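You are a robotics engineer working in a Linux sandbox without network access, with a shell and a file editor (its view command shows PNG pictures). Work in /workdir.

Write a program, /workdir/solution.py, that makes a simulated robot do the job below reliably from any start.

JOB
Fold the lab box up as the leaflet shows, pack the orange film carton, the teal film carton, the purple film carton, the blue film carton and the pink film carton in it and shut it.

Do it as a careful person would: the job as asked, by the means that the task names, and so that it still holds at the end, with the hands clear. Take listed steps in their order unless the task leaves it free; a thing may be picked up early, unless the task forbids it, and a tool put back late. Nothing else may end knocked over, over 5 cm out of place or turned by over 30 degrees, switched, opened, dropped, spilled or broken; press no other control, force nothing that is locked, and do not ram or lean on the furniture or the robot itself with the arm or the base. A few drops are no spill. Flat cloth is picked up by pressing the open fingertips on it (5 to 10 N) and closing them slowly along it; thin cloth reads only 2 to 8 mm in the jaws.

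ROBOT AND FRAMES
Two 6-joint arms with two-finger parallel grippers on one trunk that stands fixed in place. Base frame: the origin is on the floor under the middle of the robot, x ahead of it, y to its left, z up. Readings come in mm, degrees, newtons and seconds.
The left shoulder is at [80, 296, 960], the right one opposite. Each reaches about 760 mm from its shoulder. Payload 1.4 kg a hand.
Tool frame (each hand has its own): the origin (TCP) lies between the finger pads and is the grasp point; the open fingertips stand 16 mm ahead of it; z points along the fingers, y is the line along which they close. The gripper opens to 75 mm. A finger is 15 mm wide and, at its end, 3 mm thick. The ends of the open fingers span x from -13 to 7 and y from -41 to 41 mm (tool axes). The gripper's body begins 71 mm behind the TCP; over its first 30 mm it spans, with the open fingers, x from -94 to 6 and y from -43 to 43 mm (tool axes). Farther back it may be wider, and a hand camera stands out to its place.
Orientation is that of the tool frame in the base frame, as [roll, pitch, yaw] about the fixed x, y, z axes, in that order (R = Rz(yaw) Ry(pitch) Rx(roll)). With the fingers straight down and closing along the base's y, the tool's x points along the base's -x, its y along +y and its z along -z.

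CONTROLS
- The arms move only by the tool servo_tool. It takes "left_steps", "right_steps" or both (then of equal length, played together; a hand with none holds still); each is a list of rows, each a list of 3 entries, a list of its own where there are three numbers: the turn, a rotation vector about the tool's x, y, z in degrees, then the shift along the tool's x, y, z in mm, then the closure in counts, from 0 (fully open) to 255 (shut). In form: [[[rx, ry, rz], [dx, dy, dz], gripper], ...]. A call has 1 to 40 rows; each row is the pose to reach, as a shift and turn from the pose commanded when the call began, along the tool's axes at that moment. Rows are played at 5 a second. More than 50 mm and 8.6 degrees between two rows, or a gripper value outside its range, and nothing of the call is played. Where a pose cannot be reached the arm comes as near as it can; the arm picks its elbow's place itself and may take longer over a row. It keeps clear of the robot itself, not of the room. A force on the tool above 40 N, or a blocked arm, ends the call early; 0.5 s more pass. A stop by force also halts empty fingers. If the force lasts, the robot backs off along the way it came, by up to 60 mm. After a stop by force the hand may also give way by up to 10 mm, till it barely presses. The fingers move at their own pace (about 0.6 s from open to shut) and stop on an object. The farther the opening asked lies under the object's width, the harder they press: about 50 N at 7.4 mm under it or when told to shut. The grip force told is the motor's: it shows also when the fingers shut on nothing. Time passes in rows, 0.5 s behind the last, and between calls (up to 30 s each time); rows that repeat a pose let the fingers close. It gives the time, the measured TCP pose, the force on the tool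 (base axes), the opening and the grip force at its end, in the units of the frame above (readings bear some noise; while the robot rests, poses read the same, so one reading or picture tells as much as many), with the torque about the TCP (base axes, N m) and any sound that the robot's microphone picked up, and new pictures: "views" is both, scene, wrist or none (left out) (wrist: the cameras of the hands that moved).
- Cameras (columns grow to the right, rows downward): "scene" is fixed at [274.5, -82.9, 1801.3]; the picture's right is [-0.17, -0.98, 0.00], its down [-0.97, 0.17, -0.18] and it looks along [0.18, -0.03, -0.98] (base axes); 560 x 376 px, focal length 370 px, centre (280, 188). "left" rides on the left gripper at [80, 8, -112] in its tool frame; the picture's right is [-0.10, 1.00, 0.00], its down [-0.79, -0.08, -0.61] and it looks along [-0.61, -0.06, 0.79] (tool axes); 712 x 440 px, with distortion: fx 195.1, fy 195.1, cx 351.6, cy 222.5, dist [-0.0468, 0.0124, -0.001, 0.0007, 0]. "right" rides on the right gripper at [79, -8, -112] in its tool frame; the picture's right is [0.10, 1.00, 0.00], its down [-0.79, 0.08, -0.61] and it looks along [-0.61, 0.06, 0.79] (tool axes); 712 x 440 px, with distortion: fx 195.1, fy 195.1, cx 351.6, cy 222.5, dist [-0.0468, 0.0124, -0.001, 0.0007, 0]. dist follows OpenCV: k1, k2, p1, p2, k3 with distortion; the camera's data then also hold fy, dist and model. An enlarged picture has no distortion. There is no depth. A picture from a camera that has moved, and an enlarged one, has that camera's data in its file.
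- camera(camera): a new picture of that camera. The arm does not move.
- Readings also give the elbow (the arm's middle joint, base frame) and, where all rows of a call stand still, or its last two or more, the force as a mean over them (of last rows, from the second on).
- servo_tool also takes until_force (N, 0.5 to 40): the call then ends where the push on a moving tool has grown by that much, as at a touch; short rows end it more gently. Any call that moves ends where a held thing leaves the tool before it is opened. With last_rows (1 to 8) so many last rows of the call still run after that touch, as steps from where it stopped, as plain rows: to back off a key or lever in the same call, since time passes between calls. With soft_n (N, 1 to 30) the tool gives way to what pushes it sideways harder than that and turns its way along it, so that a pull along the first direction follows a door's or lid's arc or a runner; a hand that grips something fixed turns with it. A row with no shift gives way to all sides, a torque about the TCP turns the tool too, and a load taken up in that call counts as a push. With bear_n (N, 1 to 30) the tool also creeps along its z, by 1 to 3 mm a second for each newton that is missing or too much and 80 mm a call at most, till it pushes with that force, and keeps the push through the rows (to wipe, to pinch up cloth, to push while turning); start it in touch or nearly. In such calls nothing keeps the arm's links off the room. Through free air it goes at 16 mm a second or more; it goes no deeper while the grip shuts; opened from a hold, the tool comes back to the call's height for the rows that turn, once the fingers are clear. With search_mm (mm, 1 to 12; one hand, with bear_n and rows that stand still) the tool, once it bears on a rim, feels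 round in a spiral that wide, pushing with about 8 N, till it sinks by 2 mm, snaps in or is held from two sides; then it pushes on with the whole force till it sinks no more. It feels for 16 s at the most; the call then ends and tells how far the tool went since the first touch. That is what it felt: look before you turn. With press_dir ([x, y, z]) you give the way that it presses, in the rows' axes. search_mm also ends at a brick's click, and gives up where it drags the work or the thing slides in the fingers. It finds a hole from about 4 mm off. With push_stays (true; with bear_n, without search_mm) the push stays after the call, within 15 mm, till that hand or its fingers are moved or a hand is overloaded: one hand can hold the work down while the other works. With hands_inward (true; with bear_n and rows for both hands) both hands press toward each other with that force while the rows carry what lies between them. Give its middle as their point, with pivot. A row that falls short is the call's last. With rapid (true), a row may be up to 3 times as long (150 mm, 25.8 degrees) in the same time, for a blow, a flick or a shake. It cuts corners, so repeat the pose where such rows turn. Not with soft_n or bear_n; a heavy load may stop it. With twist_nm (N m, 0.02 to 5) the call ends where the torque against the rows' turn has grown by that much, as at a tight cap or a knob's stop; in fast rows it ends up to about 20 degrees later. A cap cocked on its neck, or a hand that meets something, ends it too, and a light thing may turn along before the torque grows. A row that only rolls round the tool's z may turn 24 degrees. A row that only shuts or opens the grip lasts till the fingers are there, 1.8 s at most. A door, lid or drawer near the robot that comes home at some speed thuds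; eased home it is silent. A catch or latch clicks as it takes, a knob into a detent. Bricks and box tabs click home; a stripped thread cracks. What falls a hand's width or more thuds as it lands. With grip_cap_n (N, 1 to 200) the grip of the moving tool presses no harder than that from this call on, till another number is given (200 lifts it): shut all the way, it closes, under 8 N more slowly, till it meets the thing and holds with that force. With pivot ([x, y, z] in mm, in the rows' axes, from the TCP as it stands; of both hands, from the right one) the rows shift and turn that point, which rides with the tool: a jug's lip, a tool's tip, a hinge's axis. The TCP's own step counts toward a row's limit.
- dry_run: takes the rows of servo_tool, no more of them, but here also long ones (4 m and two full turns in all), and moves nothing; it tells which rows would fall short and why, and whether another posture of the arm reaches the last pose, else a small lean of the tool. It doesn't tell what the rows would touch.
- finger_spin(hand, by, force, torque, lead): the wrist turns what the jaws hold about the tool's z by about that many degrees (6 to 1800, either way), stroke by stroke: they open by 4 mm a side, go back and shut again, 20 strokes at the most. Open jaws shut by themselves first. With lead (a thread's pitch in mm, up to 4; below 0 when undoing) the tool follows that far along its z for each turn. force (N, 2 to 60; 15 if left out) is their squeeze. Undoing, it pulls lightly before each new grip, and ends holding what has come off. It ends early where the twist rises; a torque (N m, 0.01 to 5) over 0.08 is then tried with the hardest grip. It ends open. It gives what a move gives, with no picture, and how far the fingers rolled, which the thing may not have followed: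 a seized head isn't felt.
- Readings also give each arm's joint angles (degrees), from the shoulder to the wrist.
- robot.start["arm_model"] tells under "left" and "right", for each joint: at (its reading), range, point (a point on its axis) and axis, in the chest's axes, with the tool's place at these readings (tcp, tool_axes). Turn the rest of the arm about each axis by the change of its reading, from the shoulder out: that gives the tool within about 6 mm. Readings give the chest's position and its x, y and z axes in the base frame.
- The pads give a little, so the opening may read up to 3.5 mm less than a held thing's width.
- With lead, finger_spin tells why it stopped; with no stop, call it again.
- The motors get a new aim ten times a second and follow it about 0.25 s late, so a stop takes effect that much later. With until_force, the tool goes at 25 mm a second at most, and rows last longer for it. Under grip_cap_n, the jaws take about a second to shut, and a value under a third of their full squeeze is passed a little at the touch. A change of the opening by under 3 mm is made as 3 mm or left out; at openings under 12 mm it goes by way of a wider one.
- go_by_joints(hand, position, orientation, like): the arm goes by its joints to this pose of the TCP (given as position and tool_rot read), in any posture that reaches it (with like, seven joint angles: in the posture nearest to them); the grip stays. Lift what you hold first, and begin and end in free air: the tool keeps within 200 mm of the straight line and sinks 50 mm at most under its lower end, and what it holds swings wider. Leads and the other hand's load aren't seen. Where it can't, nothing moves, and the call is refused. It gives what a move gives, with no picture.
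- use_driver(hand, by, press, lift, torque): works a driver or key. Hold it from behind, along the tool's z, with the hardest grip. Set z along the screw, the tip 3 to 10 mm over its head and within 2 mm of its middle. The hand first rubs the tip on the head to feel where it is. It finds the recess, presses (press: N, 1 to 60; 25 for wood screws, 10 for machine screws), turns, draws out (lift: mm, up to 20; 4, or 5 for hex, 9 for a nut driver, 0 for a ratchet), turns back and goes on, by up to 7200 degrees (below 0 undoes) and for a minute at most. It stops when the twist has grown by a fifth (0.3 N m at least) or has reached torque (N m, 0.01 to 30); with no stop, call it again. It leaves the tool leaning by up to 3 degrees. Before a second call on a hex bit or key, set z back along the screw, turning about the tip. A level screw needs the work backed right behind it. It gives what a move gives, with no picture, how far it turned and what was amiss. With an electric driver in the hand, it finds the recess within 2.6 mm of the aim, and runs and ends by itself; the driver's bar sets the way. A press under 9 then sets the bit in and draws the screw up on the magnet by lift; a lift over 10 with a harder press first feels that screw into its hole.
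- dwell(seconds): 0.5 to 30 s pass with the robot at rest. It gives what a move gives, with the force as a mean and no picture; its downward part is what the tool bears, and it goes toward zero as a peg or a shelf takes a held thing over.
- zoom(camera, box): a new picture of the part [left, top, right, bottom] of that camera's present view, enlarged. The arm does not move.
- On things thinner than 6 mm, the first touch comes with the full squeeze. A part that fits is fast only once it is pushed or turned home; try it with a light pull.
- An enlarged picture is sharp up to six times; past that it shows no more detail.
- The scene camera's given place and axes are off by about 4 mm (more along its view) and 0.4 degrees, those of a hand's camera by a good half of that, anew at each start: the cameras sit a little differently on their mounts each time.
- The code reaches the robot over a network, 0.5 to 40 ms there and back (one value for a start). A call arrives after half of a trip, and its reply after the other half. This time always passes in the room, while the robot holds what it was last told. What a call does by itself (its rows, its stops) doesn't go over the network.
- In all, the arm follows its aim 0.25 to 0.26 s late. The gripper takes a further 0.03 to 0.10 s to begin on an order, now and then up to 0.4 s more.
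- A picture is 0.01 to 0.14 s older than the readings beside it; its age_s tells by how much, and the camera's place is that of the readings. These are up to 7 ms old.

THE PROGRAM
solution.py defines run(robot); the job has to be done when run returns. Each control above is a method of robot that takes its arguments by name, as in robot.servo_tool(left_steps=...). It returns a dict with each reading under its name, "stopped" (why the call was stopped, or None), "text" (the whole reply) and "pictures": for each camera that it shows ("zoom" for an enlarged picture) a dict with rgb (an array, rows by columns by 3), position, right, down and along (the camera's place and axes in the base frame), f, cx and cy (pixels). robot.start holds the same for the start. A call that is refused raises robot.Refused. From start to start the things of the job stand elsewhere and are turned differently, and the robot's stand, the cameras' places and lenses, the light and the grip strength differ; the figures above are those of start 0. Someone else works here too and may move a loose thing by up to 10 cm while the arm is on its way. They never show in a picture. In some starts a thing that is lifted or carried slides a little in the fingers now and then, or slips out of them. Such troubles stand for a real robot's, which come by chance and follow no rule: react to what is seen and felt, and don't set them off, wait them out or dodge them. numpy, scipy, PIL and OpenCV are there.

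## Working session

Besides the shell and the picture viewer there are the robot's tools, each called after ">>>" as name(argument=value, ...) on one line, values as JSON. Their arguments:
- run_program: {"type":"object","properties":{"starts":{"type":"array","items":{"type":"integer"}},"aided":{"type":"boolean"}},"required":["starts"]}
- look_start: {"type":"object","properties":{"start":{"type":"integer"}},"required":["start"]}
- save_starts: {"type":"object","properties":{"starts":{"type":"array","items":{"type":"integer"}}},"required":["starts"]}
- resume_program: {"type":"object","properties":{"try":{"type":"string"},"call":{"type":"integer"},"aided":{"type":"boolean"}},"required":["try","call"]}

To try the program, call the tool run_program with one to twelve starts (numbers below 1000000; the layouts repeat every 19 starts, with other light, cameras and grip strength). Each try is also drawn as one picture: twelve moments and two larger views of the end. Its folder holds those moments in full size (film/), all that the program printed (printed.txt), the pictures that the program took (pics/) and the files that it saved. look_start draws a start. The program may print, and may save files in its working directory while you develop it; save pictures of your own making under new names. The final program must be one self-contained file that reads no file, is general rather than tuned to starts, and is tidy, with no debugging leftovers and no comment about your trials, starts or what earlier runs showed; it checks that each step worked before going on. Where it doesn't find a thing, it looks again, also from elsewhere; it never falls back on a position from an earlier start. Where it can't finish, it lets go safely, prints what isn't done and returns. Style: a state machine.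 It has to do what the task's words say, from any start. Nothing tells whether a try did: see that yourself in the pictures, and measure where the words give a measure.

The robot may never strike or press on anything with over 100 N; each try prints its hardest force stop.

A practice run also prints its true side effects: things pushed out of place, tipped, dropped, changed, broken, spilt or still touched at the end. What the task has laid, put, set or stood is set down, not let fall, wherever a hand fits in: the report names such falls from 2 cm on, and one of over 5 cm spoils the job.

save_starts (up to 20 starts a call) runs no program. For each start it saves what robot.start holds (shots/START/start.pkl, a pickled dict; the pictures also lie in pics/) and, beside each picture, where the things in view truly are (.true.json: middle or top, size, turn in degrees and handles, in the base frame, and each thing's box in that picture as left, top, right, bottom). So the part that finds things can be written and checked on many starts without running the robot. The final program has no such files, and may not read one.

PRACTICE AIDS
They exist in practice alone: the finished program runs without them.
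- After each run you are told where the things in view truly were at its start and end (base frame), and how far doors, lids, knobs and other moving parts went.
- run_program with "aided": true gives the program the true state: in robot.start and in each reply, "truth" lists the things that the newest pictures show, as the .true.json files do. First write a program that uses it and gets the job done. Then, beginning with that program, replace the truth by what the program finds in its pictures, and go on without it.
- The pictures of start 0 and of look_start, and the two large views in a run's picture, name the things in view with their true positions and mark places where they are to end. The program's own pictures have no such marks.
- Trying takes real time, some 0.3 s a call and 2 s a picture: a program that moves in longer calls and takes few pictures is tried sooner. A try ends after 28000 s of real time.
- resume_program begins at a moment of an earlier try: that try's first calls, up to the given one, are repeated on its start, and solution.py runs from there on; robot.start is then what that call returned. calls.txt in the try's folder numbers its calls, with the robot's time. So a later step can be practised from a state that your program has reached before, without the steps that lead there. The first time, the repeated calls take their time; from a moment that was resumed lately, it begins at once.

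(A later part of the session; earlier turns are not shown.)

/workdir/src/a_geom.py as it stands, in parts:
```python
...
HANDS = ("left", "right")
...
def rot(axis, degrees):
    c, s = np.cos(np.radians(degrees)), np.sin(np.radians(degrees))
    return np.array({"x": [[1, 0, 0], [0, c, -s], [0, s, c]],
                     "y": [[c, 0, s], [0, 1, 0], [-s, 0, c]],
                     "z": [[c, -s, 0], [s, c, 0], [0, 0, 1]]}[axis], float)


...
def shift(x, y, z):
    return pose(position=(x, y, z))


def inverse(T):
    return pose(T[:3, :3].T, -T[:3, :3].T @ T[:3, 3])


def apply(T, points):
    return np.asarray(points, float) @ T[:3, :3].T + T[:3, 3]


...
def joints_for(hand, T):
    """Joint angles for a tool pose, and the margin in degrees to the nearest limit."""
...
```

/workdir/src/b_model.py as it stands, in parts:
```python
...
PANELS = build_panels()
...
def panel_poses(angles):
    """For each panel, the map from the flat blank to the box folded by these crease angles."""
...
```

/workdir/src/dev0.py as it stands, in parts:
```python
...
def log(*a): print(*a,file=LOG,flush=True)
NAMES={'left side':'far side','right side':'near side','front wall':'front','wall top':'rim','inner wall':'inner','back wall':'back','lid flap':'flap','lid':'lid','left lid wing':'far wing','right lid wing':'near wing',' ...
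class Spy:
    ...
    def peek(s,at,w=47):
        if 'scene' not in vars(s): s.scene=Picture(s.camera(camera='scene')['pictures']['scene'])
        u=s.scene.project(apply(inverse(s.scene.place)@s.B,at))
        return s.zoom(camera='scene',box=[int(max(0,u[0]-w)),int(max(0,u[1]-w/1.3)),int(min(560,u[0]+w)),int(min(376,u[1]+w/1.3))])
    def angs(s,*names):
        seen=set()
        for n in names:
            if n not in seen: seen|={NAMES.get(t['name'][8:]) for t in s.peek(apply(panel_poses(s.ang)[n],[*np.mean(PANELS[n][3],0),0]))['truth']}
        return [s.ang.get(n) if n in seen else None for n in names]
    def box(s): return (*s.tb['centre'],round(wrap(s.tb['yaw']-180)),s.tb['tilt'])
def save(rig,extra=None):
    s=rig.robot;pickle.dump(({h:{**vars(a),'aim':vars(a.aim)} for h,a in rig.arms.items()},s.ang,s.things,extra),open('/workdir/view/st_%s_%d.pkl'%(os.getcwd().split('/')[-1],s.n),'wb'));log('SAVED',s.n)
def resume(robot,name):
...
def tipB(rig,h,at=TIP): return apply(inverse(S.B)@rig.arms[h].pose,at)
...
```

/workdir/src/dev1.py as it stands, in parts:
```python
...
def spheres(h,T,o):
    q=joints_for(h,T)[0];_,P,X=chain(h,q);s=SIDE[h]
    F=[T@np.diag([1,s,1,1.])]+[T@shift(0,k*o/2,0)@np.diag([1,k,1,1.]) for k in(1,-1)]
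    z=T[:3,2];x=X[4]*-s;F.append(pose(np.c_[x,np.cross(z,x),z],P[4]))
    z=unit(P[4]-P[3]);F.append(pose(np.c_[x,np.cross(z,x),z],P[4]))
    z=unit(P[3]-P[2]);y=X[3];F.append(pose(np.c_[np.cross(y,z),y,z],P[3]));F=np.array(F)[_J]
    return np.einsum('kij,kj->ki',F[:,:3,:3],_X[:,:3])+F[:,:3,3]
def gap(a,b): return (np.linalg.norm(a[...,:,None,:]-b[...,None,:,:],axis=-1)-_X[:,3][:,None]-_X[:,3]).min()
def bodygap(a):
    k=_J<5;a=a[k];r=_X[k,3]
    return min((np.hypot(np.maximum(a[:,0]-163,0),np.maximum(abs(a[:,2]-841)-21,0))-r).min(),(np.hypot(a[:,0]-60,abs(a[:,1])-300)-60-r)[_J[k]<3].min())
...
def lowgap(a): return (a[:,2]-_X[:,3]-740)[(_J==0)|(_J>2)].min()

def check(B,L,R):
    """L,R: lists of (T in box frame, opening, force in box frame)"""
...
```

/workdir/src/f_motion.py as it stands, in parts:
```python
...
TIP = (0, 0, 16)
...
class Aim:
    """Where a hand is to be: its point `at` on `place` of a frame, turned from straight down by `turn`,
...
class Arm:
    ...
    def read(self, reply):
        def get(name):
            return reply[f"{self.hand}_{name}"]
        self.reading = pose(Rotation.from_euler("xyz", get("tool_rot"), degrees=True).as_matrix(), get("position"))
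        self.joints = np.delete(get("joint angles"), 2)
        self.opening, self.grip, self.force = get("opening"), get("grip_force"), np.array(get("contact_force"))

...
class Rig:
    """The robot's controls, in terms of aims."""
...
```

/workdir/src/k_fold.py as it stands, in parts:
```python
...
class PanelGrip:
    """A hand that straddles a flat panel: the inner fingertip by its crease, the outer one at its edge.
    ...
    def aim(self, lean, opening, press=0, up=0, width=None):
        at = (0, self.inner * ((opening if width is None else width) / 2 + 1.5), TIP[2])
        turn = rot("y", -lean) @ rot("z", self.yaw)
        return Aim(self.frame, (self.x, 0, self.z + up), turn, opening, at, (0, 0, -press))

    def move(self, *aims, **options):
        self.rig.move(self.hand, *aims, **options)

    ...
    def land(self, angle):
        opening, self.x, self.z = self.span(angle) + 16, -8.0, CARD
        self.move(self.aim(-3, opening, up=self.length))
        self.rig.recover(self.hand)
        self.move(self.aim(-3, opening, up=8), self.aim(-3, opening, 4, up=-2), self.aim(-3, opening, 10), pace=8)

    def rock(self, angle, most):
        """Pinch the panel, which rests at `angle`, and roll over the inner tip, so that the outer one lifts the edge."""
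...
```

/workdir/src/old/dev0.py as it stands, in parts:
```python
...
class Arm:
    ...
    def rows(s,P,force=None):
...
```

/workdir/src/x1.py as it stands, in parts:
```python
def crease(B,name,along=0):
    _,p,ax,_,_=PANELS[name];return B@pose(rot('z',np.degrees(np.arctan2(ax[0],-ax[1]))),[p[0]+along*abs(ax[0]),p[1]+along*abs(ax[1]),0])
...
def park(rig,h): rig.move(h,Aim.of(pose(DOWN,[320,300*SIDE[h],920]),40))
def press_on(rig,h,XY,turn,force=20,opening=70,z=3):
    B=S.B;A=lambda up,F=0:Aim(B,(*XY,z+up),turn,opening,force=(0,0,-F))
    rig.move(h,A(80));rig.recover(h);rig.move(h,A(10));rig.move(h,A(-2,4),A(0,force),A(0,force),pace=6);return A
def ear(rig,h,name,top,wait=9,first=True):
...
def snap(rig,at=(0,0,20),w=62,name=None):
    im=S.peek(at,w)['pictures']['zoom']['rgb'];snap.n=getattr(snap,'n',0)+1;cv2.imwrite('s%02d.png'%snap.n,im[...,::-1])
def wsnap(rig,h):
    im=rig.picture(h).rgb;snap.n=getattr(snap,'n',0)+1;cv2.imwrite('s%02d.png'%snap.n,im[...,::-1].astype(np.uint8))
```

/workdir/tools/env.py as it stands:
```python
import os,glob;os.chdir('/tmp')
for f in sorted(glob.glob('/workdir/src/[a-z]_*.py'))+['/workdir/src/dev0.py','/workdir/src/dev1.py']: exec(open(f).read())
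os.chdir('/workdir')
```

```bash
cd /workdir && ls runs/039_start5 runs/039_start5/film runs/039_start5/pics | head -80 | tr '\n' ' '; cat tools/mont.py
```

```text
runs/039_start5: calls.txt film film.png log.txt pics printed.txt s01.png solution.py  runs/039_start5/film: 00_0s.png 01_18s.png 02_42s.png 03_64s.png 04_85s.png 05_104s.png 06_137s.png 07_169s.png 08_203s.png 09_242s.png 10_308s.png 11_358s.png  runs/039_start5/pics: 177_zoom.json 177_zoom.png 179_scene.json 179_scene.png 180_zoom.json 180_zoom.png 186_zoom.json 186_zoom.png 189_zoom.json 189_zoom.png 194_zoom.json 194_zoom.png 199_zoom.json 199_zoom.png 201_zoom.json 201_zoom.png 202_zoom.json 202_zoom.png 207_zoom.json 207_zoom.png 209_zoom.json 209_zoom.png 214_zoom.json 214_zoom.png import sys
from PIL import Image, ImageDraw
def mont(files,out,cols=2,scale=1.0,label=True):
    ims=[Image.open(f).convert('RGB') for f in files]
    ims=[i.resize((int(i.width*scale),int(i.height*scale)),Image.LANCZOS) for i in ims]
    w=max(i.width for i in ims);h=max(i.height for i in ims)
    rows=(len(ims)+cols-1)//cols
    M=Image.new('RGB',(w*cols,h*rows))
    d=ImageDraw.Draw(M)
    for k,i in enumerate(ims):
        M.paste(i,((k%cols)*w,(k//cols)*h))
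        if label: d.text(((k%cols)*w+3,(k//cols)*h+3),'/'.join(files[k].split('/')[-3:]),fill=(255,255,0))
    M.save(out)
if __name__=='__main__':
    mont(sys.argv[4:],sys.argv[1],int(sys.argv[2]),float(sys.argv[3]))
```

View /workdir/runs/039_start5/film.png

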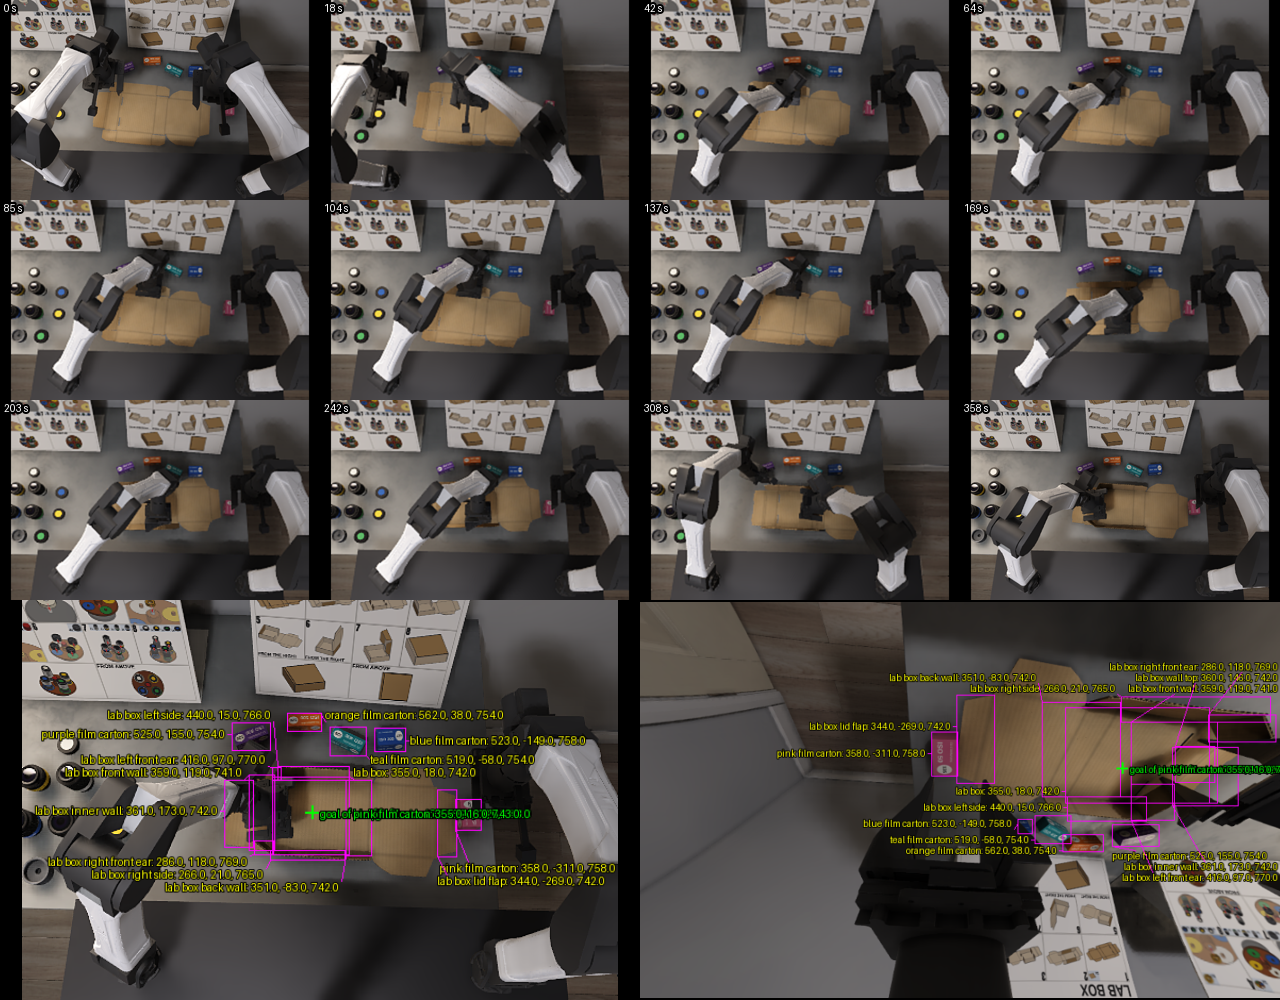

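```bash
cd /workdir && cat > src/e3.py <<'EOF'
exec(open('/workdir/src/x1.py').read())
ALL=['far side','near side','far front ear','near front ear','far back ear','near back ear']
def run(robot):
    rig=resume(robot,'039_start5_179');log(S.angs(*ALL))
    for h,o,s,e in (('right','left',-1,'back'),):
        A=press_on(rig,o,(0,100),rot('x',-10)@rot('z',65));log(S.angs(*ALL))
        for n in ('far','near'): ear(rig,h,'%s %s ear'%(n,e),130)
        park(rig,h);rig.move(o,A(0),A(80));wsnap(rig,o);park(rig,o);snap(rig);save(rig);log(S.angs(*ALL))
EOF
./mk e3; grep -c . runs/039_start5/calls.txt; tail -5 runs/039_start5/calls.txt | cut -c1-100
```

```text
183
179 351.0 s zoom
180 351.8 s servo_tool
181 355.1 s servo_tool
182 356.2 s servo_tool
183 357.9 s servo_tool
```

>>> resume_program(try="039_start5", call=179, aided=true)

```text
start 5: the program ran to its end; ended at 403 s after 39 calls; force stops 0; side effects: none; picture: runs/040_start5/film.png
truly, at the start (base frame, mm): lab box middle [328.0, 95.0, 741.0], turned 176.0 degrees; orange film carton middle [562.0, 38.0, 754.0], turned 94.0 degrees; lab box inside top [328.0, 93.0, 743.0], turned 176.0 degrees; teal film carton middle [519.0, -58.0, 754.0], turned 64.0 degrees; purple film carton middle [525.0, 155.0, 754.0], turned 114.0 degrees; blue film carton middle [514.0, -151.0, 758.0], turned -91.0 degrees; pink film carton middle [354.0, -290.0, 758.0], turned -5.0 degrees; lab box front wall middle [336.0, 196.0, 741.0], turned to -0.0 degrees (shut 90.0, open 0.0); lab box wall top middle [338.0, 223.0, 741.0], turned to -0.0 degrees (shut 90.0, open 0.0); lab box inner wall middle [340.0, 250.0, 741.0], turned to 0.0 degrees (shut 90.0, open 0.0); lab box left front ear middle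 [441.0, 190.0, 741.0], turned to -0.0 degrees (shut 90.0, open 0.0); lab box left side middle [434.0, 87.0, 741.0], turned to -0.0 degrees (shut 90.0, open 0.0); lab box right front ear middle [230.0, 205.0, 741.0], turned to -0.0 degrees (shut 90.0, open 0.0); lab box right side middle [223.0, 103.0, 741.0], turned to -0.0 degrees (shut 90.0, open 0.0); lab box lid flap middle [307.0, -191.0, 741.0], turned to 0.0 degrees (shut 90.0, open 0.0); lab box lid middle [314.0, -101.0, 741.0], turned to 0.0 degrees (shut 90.0, open 0.0)
truly, at the end (base frame, mm): lab box middle [347.0, 19.0, 742.0], turned 179.0 degrees; orange film carton middle [562.0, 38.0, 754.0], turned 94.0 degrees; lab box inside top [347.0, 18.0, 743.0], turned 179.0 degrees; teal film carton middle [519.0, -58.0, 754.0], turned 64.0 degrees; purple film carton middle [525.0, 155.0, 754.0], turned 114.0 degrees; blue film carton middle [523.0, -149.0, 758.0], turned -84.0 degrees; pink film carton middle [358.0, -310.0, 758.0], turned 5.0 degrees; lab box lid flap middle [340.0, -268.0, 742.0], turned to 0.1 degrees (shut 90.0, open 0.0); lab box lid middle [342.0, -177.0, 741.0], turned to 0.0 degrees (shut 90.0, open 0.0); yellow-dotted cap middle [315.0, 425.0, 746.0], turned 90.0 degrees; lab box inner wall middle [351.0, 174.0, 742.0], turned to 0.0 degrees (shut 90.0, open 0.0); lab box right lid wing middle [247.0, -178.0, 742.0], turned to 0.1 degrees (shut 90.0, open 0.0); blue-dotted cap middle [410.0, 425.0, 746.0], turned 90.0 degrees; lab box left lid wing middle [437.0, -182.0, 742.0], turned to 1.3 degrees (shut 90.0, open 0.0); lab box wall top middle [350.0, 147.0, 742.0], turned to 1.0 degrees (shut 90.0, open 0.0); lab box right front ear middle [286.0, 97.0, 774.0], turned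 to 84.1 degrees (shut 90.0, open 0.0)
truly, parts that move: lab box front wall turns from 90 (shut) to 0 (open) degrees: -0 at the start, -0.1 to 0.7 on the way, -0 at the end; lab box wall top turns from 90 (shut) to 0 (open) degrees: -0 at the start, -0 to 1 on the way, 1 at the end; lab box inner wall turns from 90 (shut) to 0 (open) degrees: 0 at the start, 0 to 0 on the way, 0 at the end; lab box left front ear turns from 90 (shut) to 0 (open) degrees: -0 at the start, -0.4 to 144.7 on the way, 86 at the end; lab box left side turns from 90 (shut) to 0 (open) degrees: -0 at the start, -0 to 78.9 on the way, 64.9 at the end; lab box right front ear turns from 90 (shut) to 0 (open) degrees: -0 at the start, -0.7 to 142.3 on the way, 84.1 at the end; lab box right side turns from 90 (shut) to 0 (open) degrees: -0 at the start, -0 to 130.4 on the way, 68.8 at the end; lab box lid flap turns from 90 (shut) to 0 (open) degrees: 0 at the start, 0 to 0.1 on the way, 0.1 at the end
```

```bash
cd /workdir && ./lg; python3 tools/mont.py view/a.png 2 0.9 runs/040_start5/s0*.png
```

```text
== runs/040_start5
[None, None, None, 84.2, None, None]
[66.6, 66.9, 85.9, 84.2, None, None]
far back ear 130 [151.0, 64.0] (346.0, 20.0, 742.0, -1, 0) [-5.6 -3.3  1.1]
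  rest [89.9, None] (346.0, 20.0, 742.0, -1, 0)
near back ear 130 [131.0, 68.8] (346.0, 20.0, 742.0, -1, 0) [-0.5 -1.4  2.6]
  rest [77.3, 68.8] (346.0, 20.0, 742.0, -1, 0)
SAVED 213
[None, None, None, 84.1, None, None]
```

View /workdir/view/a.png

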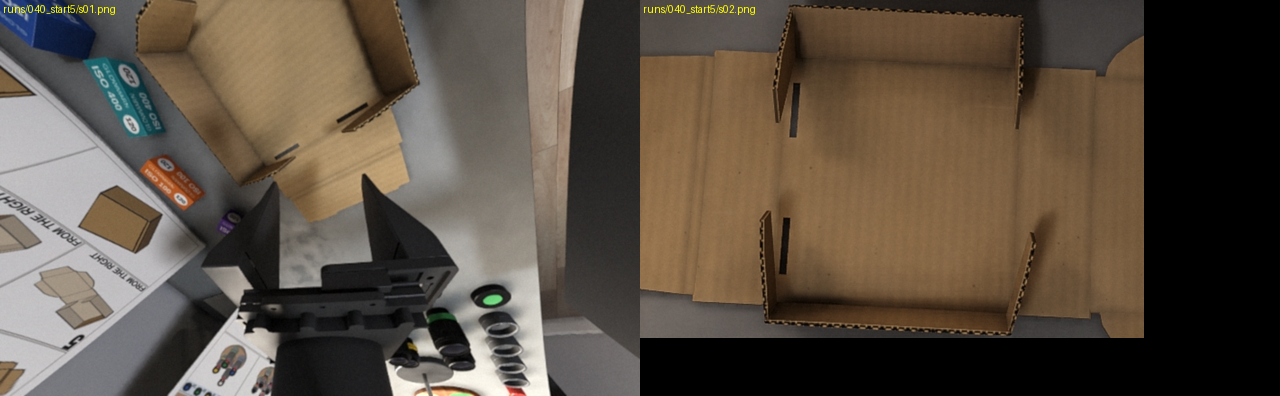

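```bash
cd /workdir && python3 - <<'EOF'
p='/workdir/src/dev0.py';s=open(p).read()
s=s.replace("""            if n not in seen: seen|={NAMES.get(t['name'][8:]) for t in s.peek(apply(panel_poses(s.ang)[n],[*np.mean(PANELS[n][3],0),0]))['truth']}
""","""            if n not in seen: seen|={NAMES.get(t['name'][8:]) for t in s.peek(apply(panel_poses(s.ang)[n],[*np.mean(PANELS[n][3],0),0]))['truth']}
        for h in HANDS:
            if set(names)-seen: seen|={NAMES.get(t['name'][8:]) for t in s.camera(camera=h)['truth']}
""")
open(p,'w').write(s)
EOF
cat > src/e3.py <<'EOF'
exec(open('/workdir/src/x1.py').read())
def run(robot):
    rig=resume(robot,'040_start5_213');log([t['name'] for t in S.peek((0,0,20),60)['truth']])
    press_on(rig,'right',(0,-100),rot('x',30)@rot('z',-65));h='left';B=S.B
    def probe(name,p,turn,off,seq):
        for t1,wait in seq:
            t0=S.ang[name];s=np.sign(t1-t0)
            def A(t,up=0):
                P=panel_poses({**S.ang,name:t})[name];return Aim(B,apply(P,(*p,1.5-s*(off+1.5)))+(0,0,up),turn,0)
            rig.move(h,A(t0-20*s,50),A(t0-20*s));rig.move(h,A(t0),A(t1),pace=5);rig.wait(wait);a=S.angs(name);F=rig.arms[h].force
            rig.move(h,A(t0),A(t0-20*s),pace=4);rig.move(h,A(t0-20*s,50));log(name,t0,'->',t1,wait,a,F,'rest',S.angs(name))
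    probe('far side',(120,10),rot('z',-90),4,((95,.5),(110,.5),(110,10),(65,.5),(65,10),(45,.5),(110,.5)))
    probe('far front ear',(118,115),rot('z',0),4,((105,.5),(120,10),(75,.5),(60,.5),(60,10),(110,.5)))
EOF
./mk e3
```

```text
(no output)
```

>>> resume_program(try="040_start5", call=213, aided=true)

```text
start 5: the program ran to its end; ended at 549 s after 98 calls; force stops 0; side effects: lab box back is still touched; picture: runs/041_start5/film.png
truly, at the start (base frame, mm): lab box middle [328.0, 95.0, 741.0], turned 176.0 degrees; orange film carton middle [562.0, 38.0, 754.0], turned 94.0 degrees; lab box inside top [328.0, 93.0, 743.0], turned 176.0 degrees; teal film carton middle [519.0, -58.0, 754.0], turned 64.0 degrees; purple film carton middle [525.0, 155.0, 754.0], turned 114.0 degrees; blue film carton middle [514.0, -151.0, 758.0], turned -91.0 degrees; pink film carton middle [354.0, -290.0, 758.0], turned -5.0 degrees; lab box front wall middle [336.0, 196.0, 741.0], turned to -0.0 degrees (shut 90.0, open 0.0); lab box wall top middle [338.0, 223.0, 741.0], turned to -0.0 degrees (shut 90.0, open 0.0); lab box inner wall middle [340.0, 250.0, 741.0], turned to 0.0 degrees (shut 90.0, open 0.0); lab box left front ear middle [441.0, 190.0, 741.0], turned to -0.0 degrees (shut 90.0, open 0.0); lab box left side middle [434.0, 87.0, 741.0], turned to -0.0 degrees (shut 90.0, open 0.0); lab box right front ear middle [230.0, 205.0, 741.0], turned to -0.0 degrees (shut 90.0, open 0.0); lab box right side middle [223.0, 103.0, 741.0], turned to -0.0 degrees (shut 90.0, open 0.0); lab box lid flap middle [307.0, -191.0, 741.0], turned to 0.0 degrees (shut 90.0, open 0.0); lab box lid middle [314.0, -101.0, 741.0], turned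 to 0.0 degrees (shut 90.0, open 0.0)
truly, at the end (base frame, mm): lab box middle [348.0, 22.0, 742.0], turned 179.0 degrees; orange film carton middle [562.0, 38.0, 754.0], turned 94.0 degrees; lab box inside top [348.0, 20.0, 743.0], turned 179.0 degrees; teal film carton middle [519.0, -58.0, 754.0], turned 64.0 degrees; purple film carton middle [525.0, 155.0, 754.0], turned 114.0 degrees; blue film carton middle [523.0, -149.0, 758.0], turned -84.0 degrees; pink film carton middle [358.0, -310.0, 758.0], turned 5.0 degrees; lab box back wall middle [345.0, -79.0, 741.0], turned to -0.1 degrees (shut 90.0, open 0.0); lab box left back ear middle [407.0, -53.0, 771.0], turned to 89.7 degrees (shut 90.0, open 0.0); lab box right back ear middle [280.0, -56.0, 773.0], turned to 77.2 degrees (shut 90.0, open 0.0); lab box left front ear middle [408.0, 96.0, 772.0], turned to 85.9 degrees (shut 90.0, open 0.0); lab box lid middle [343.0, -174.0, 742.0], turned to 0.6 degrees (shut 90.0, open 0.0); lab box front wall middle [350.0, 123.0, 742.0], turned to 0.0 degrees (shut 90.0, open 0.0); lab box left lid wing middle [438.0, -180.0, 743.0], turned to 1.3 degrees (shut 90.0, open 0.0); lab box right lid wing middle [248.0, -175.0, 742.0], turned to 0.1 degrees (shut 90.0, open 0.0); lab box wall top middle [351.0, 150.0, 742.0], turned to 1.0 degrees (shut 90.0, open 0.0)
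truly, parts that move: lab box front wall turns from 90 (shut) to 0 (open) degrees: -0 at the start, -0.1 to 0.6 on the way, 0 at the end; lab box wall top turns from 90 (shut) to 0 (open) degrees: -0 at the start, -0 to 1 on the way, 1 at the end; lab box inner wall turns from 90 (shut) to 0 (open) degrees: 0 at the start, 0 to 0 on the way, 0 at the end; lab box left front ear turns from 90 (shut) to 0 (open) degrees: -0 at the start, -0 to 119.8 on the way, 85.9 at the end; lab box left side turns from 90 (shut) to 0 (open) degrees: -0 at the start, -0 to 92 on the way, 76.2 at the end; lab box right front ear turns from 90 (shut) to 0 (open) degrees: -0 at the start, -0 to 84.2 on the way, 84.1 at the end; lab box right side turns from 90 (shut) to 0 (open) degrees: -0 at the start, -0 to 68.8 on the way, 68.8 at the end; lab box lid flap turns from 90 (shut) to 0 (open) degrees: 0 at the start, 0 to 0.1 on the way, 0.1 at the end
```

```bash
cd /workdir && ./lg
```

```text
== runs/041_start5
['lab box', 'orange film carton', 'lab box inside', 'teal film carton', 'purple film carton', 'blue film carton', 'pink film carton', 'lab box lid flap', 'lab box lid', 'yellow-dotted cap', 'lab box inner wall', 'lab box right lid wing', 'blue-dotted cap', 'lab box left lid wing', 'lab box wall top', 'lab box right front ear']
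far side 64.9 -> 95 0.5 [91.9] [ 6.9 -3.5 -1.9] rest [79.9]
far side 79.9 -> 110 0.5 [92.0] [ 8.  -3.1 -0.9] rest [79.9]
far side 79.9 -> 110 10 [92.0] [ 9.1 -3.1 -1.2] rest [79.9]
far side 79.9 -> 65 0.5 [71.0] [-7.1  5.   0.8] rest [71.0]
far side 71.0 -> 65 10 [69.7] [-6.4  4.1 -0.1] rest [69.7]
far side 69.7 -> 45 0.5 [54.9] [-7.5  4.5 -0.5] rest [64.1]
far side 64.1 -> 110 0.5 [92.0] [ 8.1 -4.2 -2.8] rest [79.9]
far front ear 85.8 -> 105 0.5 [103.4] [-3.5  3.4  0.7] rest [85.9]
far front ear 85.9 -> 120 10 [119.3] [-5.6  4.2  0.6] rest [85.9]
far front ear 85.9 -> 75 0.5 [71.0] [ 5.7 -3.1 -0.8] rest [71.0]
far front ear 71.0 -> 60 0.5 [54.1] [ 4.6 -3.4 -0.1] rest [69.2]
far front ear 69.2 -> 60 10 [53.8] [ 4.8 -3.5 -1.6] rest [69.2]
far front ear 69.2 -> 110 0.5 [108.9] [-4.9  3.5  0.8] rest [85.9]
```

```bash
cd /workdir && cat >> src/x1.py <<'EOF'
def nudge_side(rig,h,name):
    sx=1 if 'far' in name else -1;B=S.B;A=lambda X,z:Aim(B,(sx*X,10,z),rot('z',-90),0)
    rig.move(h,A(115,90),A(115,36));rig.move(h,A(76,36),A(76,36),A(105,36),pace=6);rig.move(h,A(105,90))
W3=['front','rim','inner']
EOF
cat > src/e4.py <<'EOF'
exec(open('/workdir/src/x1.py').read())
def run(robot):
    rig=resume(robot,'040_start5_213');h='left'
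    press_on(rig,'right',(-4,-40),rot('x',33)@rot('z',90),opening=0)
    F=crease(S.B,'inner',-12);g=PanelGrip(rig,h,F,45.2,-90);g.rep=lambda t:log('  ',S.angs(*W3),g.arm.grip)
    rig.move(h,g.aim(-3,65,up=90))
    for th in (0,11):
        g.land(th);g.rock(th,27);log('rest',S.angs(*W3),S.box())
    rig.move(h,g.aim(-3,0,up=90));save(rig);B=S.B
    def A(Y,z,lean,o,F=(0,0,0)): return Aim(B,(-8,Y,z),rot('x',-lean),o,(0,-o/2,16),F)
    rig.move(h,A(190,40,45,0),A(190,4,45,0))
    def go(*P):
        P=np.array(P,float);n=int(max(np.hypot(*(P[-1,:2]-go.last[:2]))/6,abs(P[-1,3]-go.last[3])/4,1))
        rig.move(h,*[A(*p) for p in np.linspace(go.last,P[-1],n+1)[1:]],pace=7);go.last=P[-1]
        log(P[-1],S.angs(*W3),[S.ang[k] for k in('far side','near side','far front ear','near front ear')],tipB(rig,h,(0,-rig.arms[h].opening/2,16)),rig.arms[h].opening,rig.arms[h].grip,rig.arms[h].force,S.box());wsnap(rig,h)
    go.last=np.array([190,4,45,0.])
    for p in ((163,4,45,0),(148,35,45,0),(122,60,30,0),(95,72,25,40),(55,76,25,40),(40,55,25,40),(40,35,10,40),(40,22,0,40),(55,22,0,24),(70,22,0,6)): go(p)
    rig.move(h,A(64,22,0,20),A(64,22,0,20),A(64,100,0,20));log(S.angs(*W3));wsnap(rig,h);save(rig)
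EOF
./mk e4
```

```text
(no output)
```

>>> resume_program(try="040_start5", call=213, aided=true)

```text
start 5: the program ran to its end; ended at 485 s after 62 calls; force stops 0; side effects: lab box is still touched; lab box front is still touched; lab box inner is still touched; picture: runs/042_start5/film.png
truly, at the start (base frame, mm): lab box middle [328.0, 95.0, 741.0], turned 176.0 degrees; orange film carton middle [562.0, 38.0, 754.0], turned 94.0 degrees; lab box inside top [328.0, 93.0, 743.0], turned 176.0 degrees; teal film carton middle [519.0, -58.0, 754.0], turned 64.0 degrees; purple film carton middle [525.0, 155.0, 754.0], turned 114.0 degrees; blue film carton middle [514.0, -151.0, 758.0], turned -91.0 degrees; pink film carton middle [354.0, -290.0, 758.0], turned -5.0 degrees; lab box front wall middle [336.0, 196.0, 741.0], turned to -0.0 degrees (shut 90.0, open 0.0); lab box wall top middle [338.0, 223.0, 741.0], turned to -0.0 degrees (shut 90.0, open 0.0); lab box inner wall middle [340.0, 250.0, 741.0], turned to 0.0 degrees (shut 90.0, open 0.0); lab box left front ear middle [441.0, 190.0, 741.0], turned to -0.0 degrees (shut 90.0, open 0.0); lab box left side middle [434.0, 87.0, 741.0], turned to -0.0 degrees (shut 90.0, open 0.0); lab box right front ear middle [230.0, 205.0, 741.0], turned to -0.0 degrees (shut 90.0, open 0.0); lab box right side middle [223.0, 103.0, 741.0], turned to -0.0 degrees (shut 90.0, open 0.0); lab box lid flap middle [307.0, -191.0, 741.0], turned to 0.0 degrees (shut 90.0, open 0.0); lab box lid middle [314.0, -101.0, 741.0], turned to 0.0 degrees (shut 90.0, open 0.0)
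truly, at the end (base frame, mm): lab box middle [347.0, 19.0, 741.0], turned 178.0 degrees; orange film carton middle [562.0, 38.0, 754.0], turned 94.0 degrees; lab box inside top [347.0, 17.0, 743.0], turned 178.0 degrees; teal film carton middle [519.0, -58.0, 754.0], turned 64.0 degrees; purple film carton middle [525.0, 155.0, 754.0], turned 114.0 degrees; blue film carton middle [523.0, -149.0, 758.0], turned -84.0 degrees; pink film carton middle [358.0, -310.0, 758.0], turned 4.0 degrees; lab box wall top middle [349.0, 78.0, 787.0], turned to 84.8 degrees (shut 90.0, open 0.0); lab box inner wall middle [348.0, 59.0, 768.0], turned to 36.4 degrees (shut 90.0, open 0.0); lab box front wall middle [349.0, 88.0, 765.0], turned to 107.3 degrees (shut 90.0, open 0.0); lab box back wall middle [344.0, -82.0, 742.0], turned to 0.0 degrees (shut 90.0, open 0.0); lab box right back ear middle [276.0, -58.0, 775.0], turned to 77.3 degrees (shut 90.0, open 0.0); lab box left back ear middle [413.0, -56.0, 775.0], turned to 89.8 degrees (shut 90.0, open 0.0); lab box right front ear middle [260.0, 66.0, 765.0], turned to 170.6 degrees (shut 90.0, open 0.0); lab box left front ear middle [436.0, 61.0, 765.0], turned to 170.6 degrees (shut 90.0, open 0.0); lab box right side middle [254.0, 21.0, 763.0], turned to 62.6 degrees (shut 90.0, open 0.0)
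truly, parts that move: lab box front wall turns from 90 (shut) to 0 (open) degrees: -0 at the start, -0.1 to 109.4 on the way, 107.3 at the end; lab box wall top turns from 90 (shut) to 0 (open) degrees: -0 at the start, -0.1 to 84.8 on the way, 84.8 at the end; lab box inner wall turns from 90 (shut) to 0 (open) degrees: 0 at the start, 0 to 37.5 on the way, 36.4 at the end; lab box left front ear turns from 90 (shut) to 0 (open) degrees: -0 at the start, -0 to 170.6 on the way, 170.6 at the end; lab box left side turns from 90 (shut) to 0 (open) degrees: -0 at the start, -0 to 68.3 on the way, 68.3 at the end; lab box right front ear turns from 90 (shut) to 0 (open) degrees: -0 at the start, -0 to 170.6 on the way, 170.6 at the end; lab box right side turns from 90 (shut) to 0 (open) degrees: -0 at the start, -0 to 68.9 on the way, 62.6 at the end; lab box lid flap turns from 90 (shut) to 0 (open) degrees: 0 at the start, 0 to 0.1 on the way, 0.1 at the end
```

```bash
cd /workdir && ./lg; python3 tools/mont.py view/a.png 3 0.6 runs/042_start5/s*.png
```

```text
== runs/042_start5
   [-0.0, 0.1, 0.3] 10.2
   [-0.1, 6.0, 13.1] 7.3
   [-0.1, 8.1, 20.7] 5.9
rest [-0.0, 0.1, 6.8] (347.0, 19.0, 741.0, -2, 0)
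   [-0.0, 0.1, 7.4] 25.7
   [-0.1, 3.7, 29.7] 8.9
   [-0.1, 3.7, 34.6] 6.4
rest [0.0, -0.0, 16.2] (347.0, 19.0, 741.0, -2, 0)
SAVED 249
[163.   4.  45.   0.] [-0.0, 0.1, 16.9] [68.3, 68.8, 93.5, 84.1] [-12.4 169.    0.8] 0.0 39.3 [ 3.1  5.2 -1.9] (347.0, 19.0, 741.0, -2, 0)
[148.  35.  45.   0.] [10.1, 8.9, 30.0] [68.3, 68.8, 93.5, 84.1] [-10.5 153.9  31.9] 0.0 39.5 [ 2.9  4.5 -1.7] (347.0, 19.0, 741.0, -2, 0)
[122.  60.  30.   0.] [34.1, 10.1, 30.5] [68.3, 68.8, 85.9, 84.1] [ -7.  129.4  57. ] 0.0 39.9 [-1.1  4.2 -3.6] (347.0, 19.0, 741.0, -2, 0)
[95. 72. 25. 40.] [63.5, 7.9, 26.8] [68.3, 68.8, 85.9, 84.1] [-7.2 99.5 71.6] 40.3 0.0 [-0.4  3.3 -1.7] (347.0, 19.0, 741.0, -2, 0)
[55. 76. 25. 40.] [93.9, 6.3, 24.5] [68.3, 68.9, 100.0, 100.2] [-7.  61.4 73.1] 40.3 0.0 [-3.5  4.2  1.1] (347.0, 19.0, 741.0, -2, 0)
[40. 55. 25. 40.] [100.3, 21.9, 37.5] [68.3, 67.8, 124.4, 124.7] [-7.4 44.3 61.5] 40.3 0.1 [0.4 3.4 6.4] (347.0, 19.0, 741.0, -2, 0)
[40. 35. 10. 40.] [107.5, 36.0, 37.4] [68.3, 65.9, 152.4, 152.4] [-6.2 35.1 51.2] 40.3 0.1 [-2.3  4.2  7.9] (347.0, 19.0, 741.0, -2, 0)
[40. 22.  0. 40.] [109.4, 64.4, 35.6] [68.3, 63.1, 166.6, 166.6] [-7.2 31.7 36.4] 40.3 0.3 [-1.8  2.7  6.4] (347.0, 19.0, 741.0, -2, 0)
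TEXT 275 stopped in row 4 (left hand): the held thing left the tool; the commanded pose is now the measured one
CRASH Trouble('stopped in row 4 (left hand): the held thing left the tool; the commanded pose is now the measured one') [('run', 625), ('go', 622), ('move', 393), ('move_together', 412), ('play', 430)]
```

View /workdir/view/a.png

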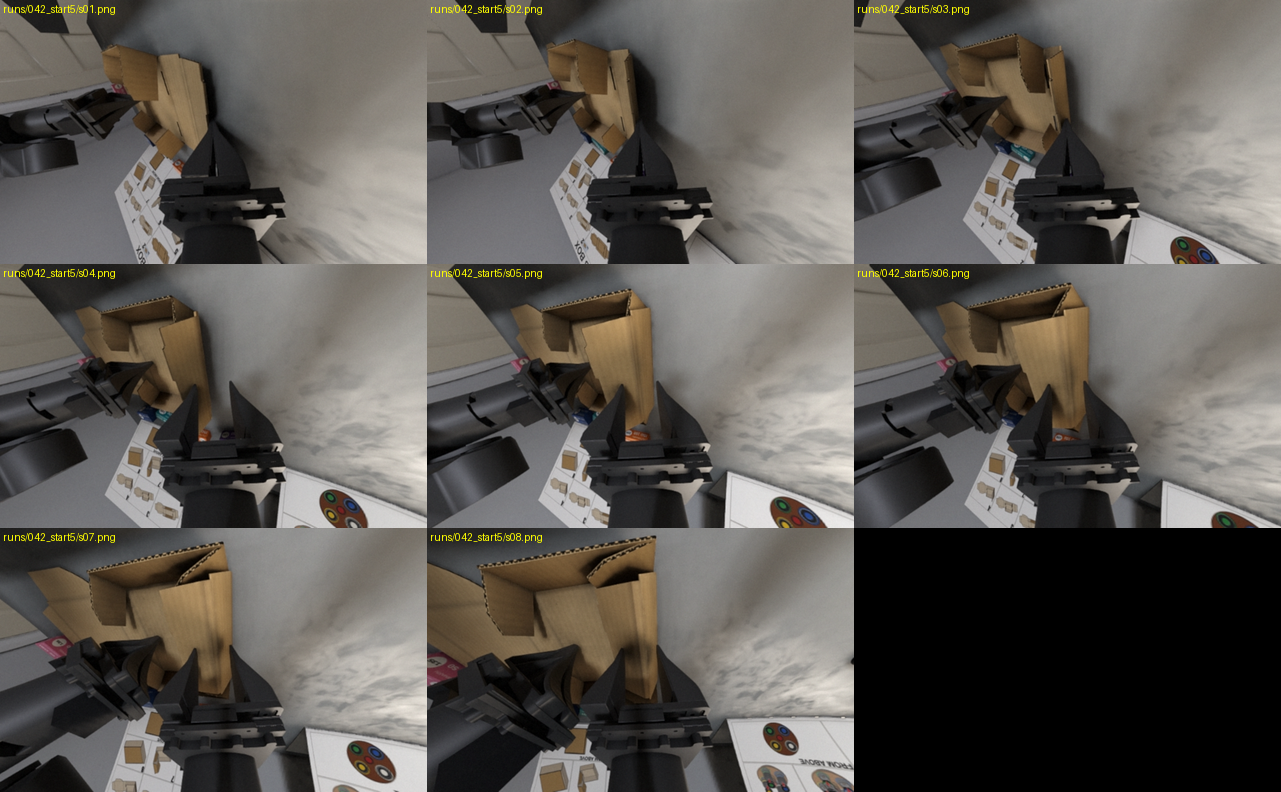

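```bash
cd /workdir && cat > src/e4.py <<'EOF'
exec(open('/workdir/src/x1.py').read())
def run(robot):
    rig=resume(robot,'042_start5_249');h='left';B=S.B;a=rig.arms[h]
    for n in('far side','near side'): nudge_side(rig,h,n)
    def P(phi,psi,Y,panel='inner'): return apply(panel_poses({'front':phi,'rim':psi/2,'inner':psi/2})[panel],(-12,Y,0))
    def A(p,lean,o=0,at=(0,-3,16),F=(0,0,0)): return Aim(B,p,rot('x',-lean),o,at,F)
    def go(t,*aims,pace=5,wait=0):
        try: rig.move(h,*aims,pace=pace)
        except Trouble: pass
        if wait: rig.wait(wait)
        log(t,S.angs(*W3),[S.ang[k] for k in('far side','near side','far front ear','near front ear')],tipB(rig,h,a.aim.at),apply(inverse(B)@aims[-1].pose,aims[-1].at),a.opening,a.grip,a.force,S.box()[:2]);wsnap(rig,h)
    rig.move(h,A((-12,120,110),0),A((-12,192,50),5),A((-12,192,5),5))
    def over(psi):
        if psi<=105: return A(P(0,psi,176.8)+(0,0,1),10-psi/3,at=(0,-4.5,7))
        return A(P(0,psi,168),-25+(psi-105)*.8,F=(0,0,-(psi-105)/5))
    go('o60',*map(over,range(16,61,4)));go('o105',*map(over,range(65,106,5)));go('o160',*map(over,range(110,161,5)),wait=10)
    go('back',*[A(P(0,psi,168),15) for psi in range(160,59,-10)],pace=8);save(rig)
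    go('up60',A((-12,145,18),40),*[A(P(f,93,143),40) for f in range(0,61,6)],wait=6)
    go('under',A((-12,140,40),40),A((-12,140,8),40))
    go('up88',*[A(P(f,0,116,'front'),40) for f in range(10,91,8)],wait=8)
    go('free',*[A(P(f,0,116,'front'),40) for f in range(90,20,-10)],A((-12,135,20),40),A((-12,130,70),40));save(rig)
    def O(Y,z,lean,o,F=0): return A((-12,Y,z),lean,o,(0,o/2,16),(0,0,-F))
    rig.move(h,O(140,40,40,38))
    go('d1',O(110,36,40,38),O(92,42,30,38));go('d2',O(79,40,15,38));go('d3',O(80,30,5,38,4));go('d4',O(80,18,0,38,6))
    go('d5',*[O(80,18,0,o,4) for o in range(34,17,-4)]);go('d6',*[O(80,18,0,o,4) for o in (14,10)]);go('d7',*[A((-12,80,18),0,0,(0,5,16))]*3)
    go('out',*[A((-12,74,18),0,26,TIP)]*3,A((-12,74,100),0,26,TIP),pace=15);save(rig)
EOF
./mk e4
```

```text
(no output)
```

>>> resume_program(try="042_start5", call=249, aided=true)

```text
start 5: the program ran to its end; ended at 472 s after 5 calls; force stops 0; side effects: lab box is still touched; picture: runs/043_start5/film.png
truly, at the start (base frame, mm): lab box middle [328.0, 95.0, 741.0], turned 176.0 degrees; orange film carton middle [562.0, 38.0, 754.0], turned 94.0 degrees; lab box inside top [328.0, 93.0, 743.0], turned 176.0 degrees; teal film carton middle [519.0, -58.0, 754.0], turned 64.0 degrees; purple film carton middle [525.0, 155.0, 754.0], turned 114.0 degrees; blue film carton middle [514.0, -151.0, 758.0], turned -91.0 degrees; pink film carton middle [354.0, -290.0, 758.0], turned -5.0 degrees; lab box front wall middle [336.0, 196.0, 741.0], turned to -0.0 degrees (shut 90.0, open 0.0); lab box wall top middle [338.0, 223.0, 741.0], turned to -0.0 degrees (shut 90.0, open 0.0); lab box inner wall middle [340.0, 250.0, 741.0], turned to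 0.0 degrees (shut 90.0, open 0.0); lab box left front ear middle [441.0, 190.0, 741.0], turned to -0.0 degrees (shut 90.0, open 0.0); lab box left side middle [434.0, 87.0, 741.0], turned to -0.0 degrees (shut 90.0, open 0.0); lab box right front ear middle [230.0, 205.0, 741.0], turned to -0.0 degrees (shut 90.0, open 0.0); lab box right side middle [223.0, 103.0, 741.0], turned to -0.0 degrees (shut 90.0, open 0.0); lab box lid flap middle [307.0, -191.0, 741.0], turned to 0.0 degrees (shut 90.0, open 0.0); lab box lid middle [314.0, -101.0, 741.0], turned to 0.0 degrees (shut 90.0, open 0.0)
truly, at the end (base frame, mm): lab box middle [347.0, 19.0, 741.0], turned 178.0 degrees; orange film carton middle [562.0, 38.0, 754.0], turned 94.0 degrees; lab box inside top [347.0, 18.0, 743.0], turned 178.0 degrees; teal film carton middle [519.0, -58.0, 754.0], turned 64.0 degrees; purple film carton middle [525.0, 155.0, 754.0], turned 114.0 degrees; blue film carton middle [523.0, -149.0, 758.0], turned -84.0 degrees; pink film carton middle [358.0, -310.0, 758.0], turned 5.0 degrees; lab box left side middle [437.0, 17.0, 764.0], turned to 68.6 degrees (shut 90.0, open 0.0); lab box back wall middle [344.0, -81.0, 741.0], turned to 0.0 degrees (shut 90.0, open 0.0); lab box right back ear middle [279.0, -58.0, 773.0], turned to 77.3 degrees (shut 90.0, open 0.0); lab box left back ear middle [410.0, -56.0, 774.0], turned to 89.8 degrees (shut 90.0, open 0.0); lab box left front ear middle [412.0, 93.0, 775.0], turned to 85.9 degrees (shut 90.0, open 0.0); lab box right side middle [257.0, 22.0, 764.0], turned to 68.8 degrees (shut 90.0, open 0.0); lab box lid middle [342.0, -177.0, 742.0], turned to -0.0 degrees (shut 90.0, open 0.0); lab box front wall middle [350.0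, 120.0, 742.0], turned to 0.0 degrees (shut 90.0, open 0.0); lab box right front ear middle [286.0, 97.0, 774.0], turned to 84.1 degrees (shut 90.0, open 0.0)
truly, parts that move: lab box front wall turns from 90 (shut) to 0 (open) degrees: -0 at the start, -0.1 to 0.1 on the way, 0 at the end; lab box wall top turns from 90 (shut) to 0 (open) degrees: -0 at the start, -0.1 to 8.1 on the way, -0.1 at the end; lab box inner wall turns from 90 (shut) to 0 (open) degrees: 0 at the start, 0 to 35.2 on the way, 16.1 at the end; lab box left front ear turns from 90 (shut) to 0 (open) degrees: -0 at the start, -0 to 93.6 on the way, 85.9 at the end; lab box left side turns from 90 (shut) to 0 (open) degrees: -0 at the start, -0 to 68.6 on the way, 68.6 at the end; lab box right front ear turns from 90 (shut) to 0 (open) degrees: -0 at the start, -0 to 84.1 on the way, 84.1 at the end; lab box right side turns from 90 (shut) to 0 (open) degrees: -0 at the start, -0 to 68.8 on the way, 68.8 at the end; lab box lid flap turns from 90 (shut) to 0 (open) degrees: 0 at the start, 0 to 0.1 on the way, 0.1 at the end
```

```bash
cd /workdir && ./lg; python3 tools/mont.py view/a.png 4 0.45 runs/043_start5/s*.png
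```

```text
== runs/043_start5
TEXT 253 the right forearm leant on something, up to 5 N
TEXT 254 left hand out of reach, approached as far as the arm can: row 2 (row 2: the arm would meet the other arm; short by 4.0 mm and 0.0 degrees)
CRASH Trouble('a pose was out of reach') [('run', 612), ('nudge_side', 39), ('move', 393), ('move_together', 412), ('play', 430)]
Traceback (most recent call last):
  File "/workdir/tools/mont.py", line 15, in <module>
    mont(sys.argv[4:],sys.argv[1],int(sys.argv[2]),float(sys.argv[3]))
    ~~~~^^^^^^^^^^^^^^^^^^^^^^^^^^^^^^^^^^^^^^^^^^^^^^^^^^^^^^^^^^^^^^
  File "/workdir/tools/mont.py", line 4, in mont
    ims=[Image.open(f).convert('RGB') for f in files]
         ~~~~~~~~~~^^^
    fp = builtins.open(filename, "rb")
FileNotFoundError: [Errno 2] No such file or directory: 'runs/043_start5/s*.png'
```

View /workdir/view/a.png

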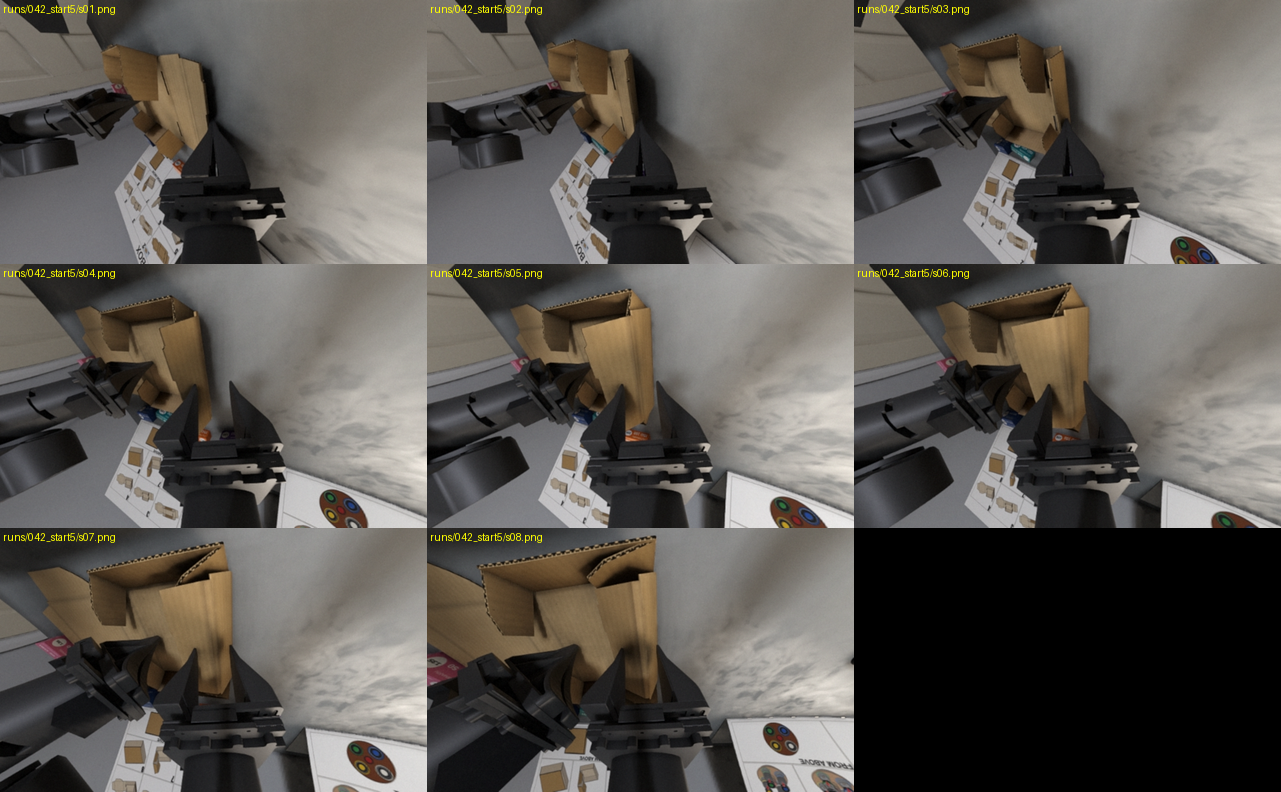

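```bash
cd /workdir && cat >> src/dev1.py <<'EOF'
_play=Rig.play
def play(self,rows,options):
    worst={}
    for row in rows[::2]+rows[-1:]:
        for k in (0,1):
            Ts={h:((row[h][0] if k else row[h][1].pose),row[h][1].opening) if h in row else ((a.command if k else a.pose),a.opening) for h,a in self.arms.items()}
            Sp={h:spheres(h,*Ts[h]) for h in HANDS}
            v={'gap':gap(*Sp.values())-8,'body':min(bodygap(Sp[h]) for h in row)-5,'joint':min(joints_for(h,Ts[h][0])[1] for h in row)-2,'low':99 if k else min(lowgap(Sp[h]) for h in row)-15}
            for n in v: worst[n]=min(worst.get(n,99),v[n])
    bad={n:round(v) for n,v in worst.items() if v<0}
    if bad: log('TIGHT',S.n+1,bad)
    return _play(self,rows,options)
Rig.play=play
EOF
sed -i "s/Aim(B,(sx\*X,10,z),rot('z',-90),0)/Aim(B,(sx*X,30*SIDE[h],z),rot('x',-25*SIDE[h])@rot('z',70*SIDE[h]),0)/" src/x1.py
cat > /tmp/c1.py <<'EOF'
exec(open('/workdir/tools/env.py').read())
def T(p,turn,at=TIP): return Aim(np.eye(4),p,turn,0,at).pose
B=shift(348,19,740)
R=[(T((-4,-40,3),rot('x',33)@rot('z',90)),0,(0,0,-20))]
for p,t in (((-12,112,42),rot('x',25)),((-12,150,15),rot('x',27)),((-12,60,18),rot('x',0)),((76,30,36),rot('x',-25)@rot('z',70)),((0,30,90),rot('x',-25)@rot('z',70)),((-115,30,36),rot('x',-25)@rot('z',70))): print(check(B,[(T(p,t),30,(0,0,0))],R))
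EOF
python3 /tmp/c1.py; ./mk e4
```

```text
['l', 26, 83, 85, 'r', 52, 100, 56, 'gap', 6]
['l', 34, 73, 56, 'r', 52, 100, 56, 'gap', 41]
['l', 48, 77, 84, 'r', 52, 100, 56, 'gap', 14]
['l', 26, 206, 74, 'r', 52, 100, 56, 'gap', 33]
['l', 22, 137, 128, 'r', 52, 100, 56, 'gap', 21]
['l', 9, 15, 74, 'r', 52, 100, 56, 'gap', 59]
```

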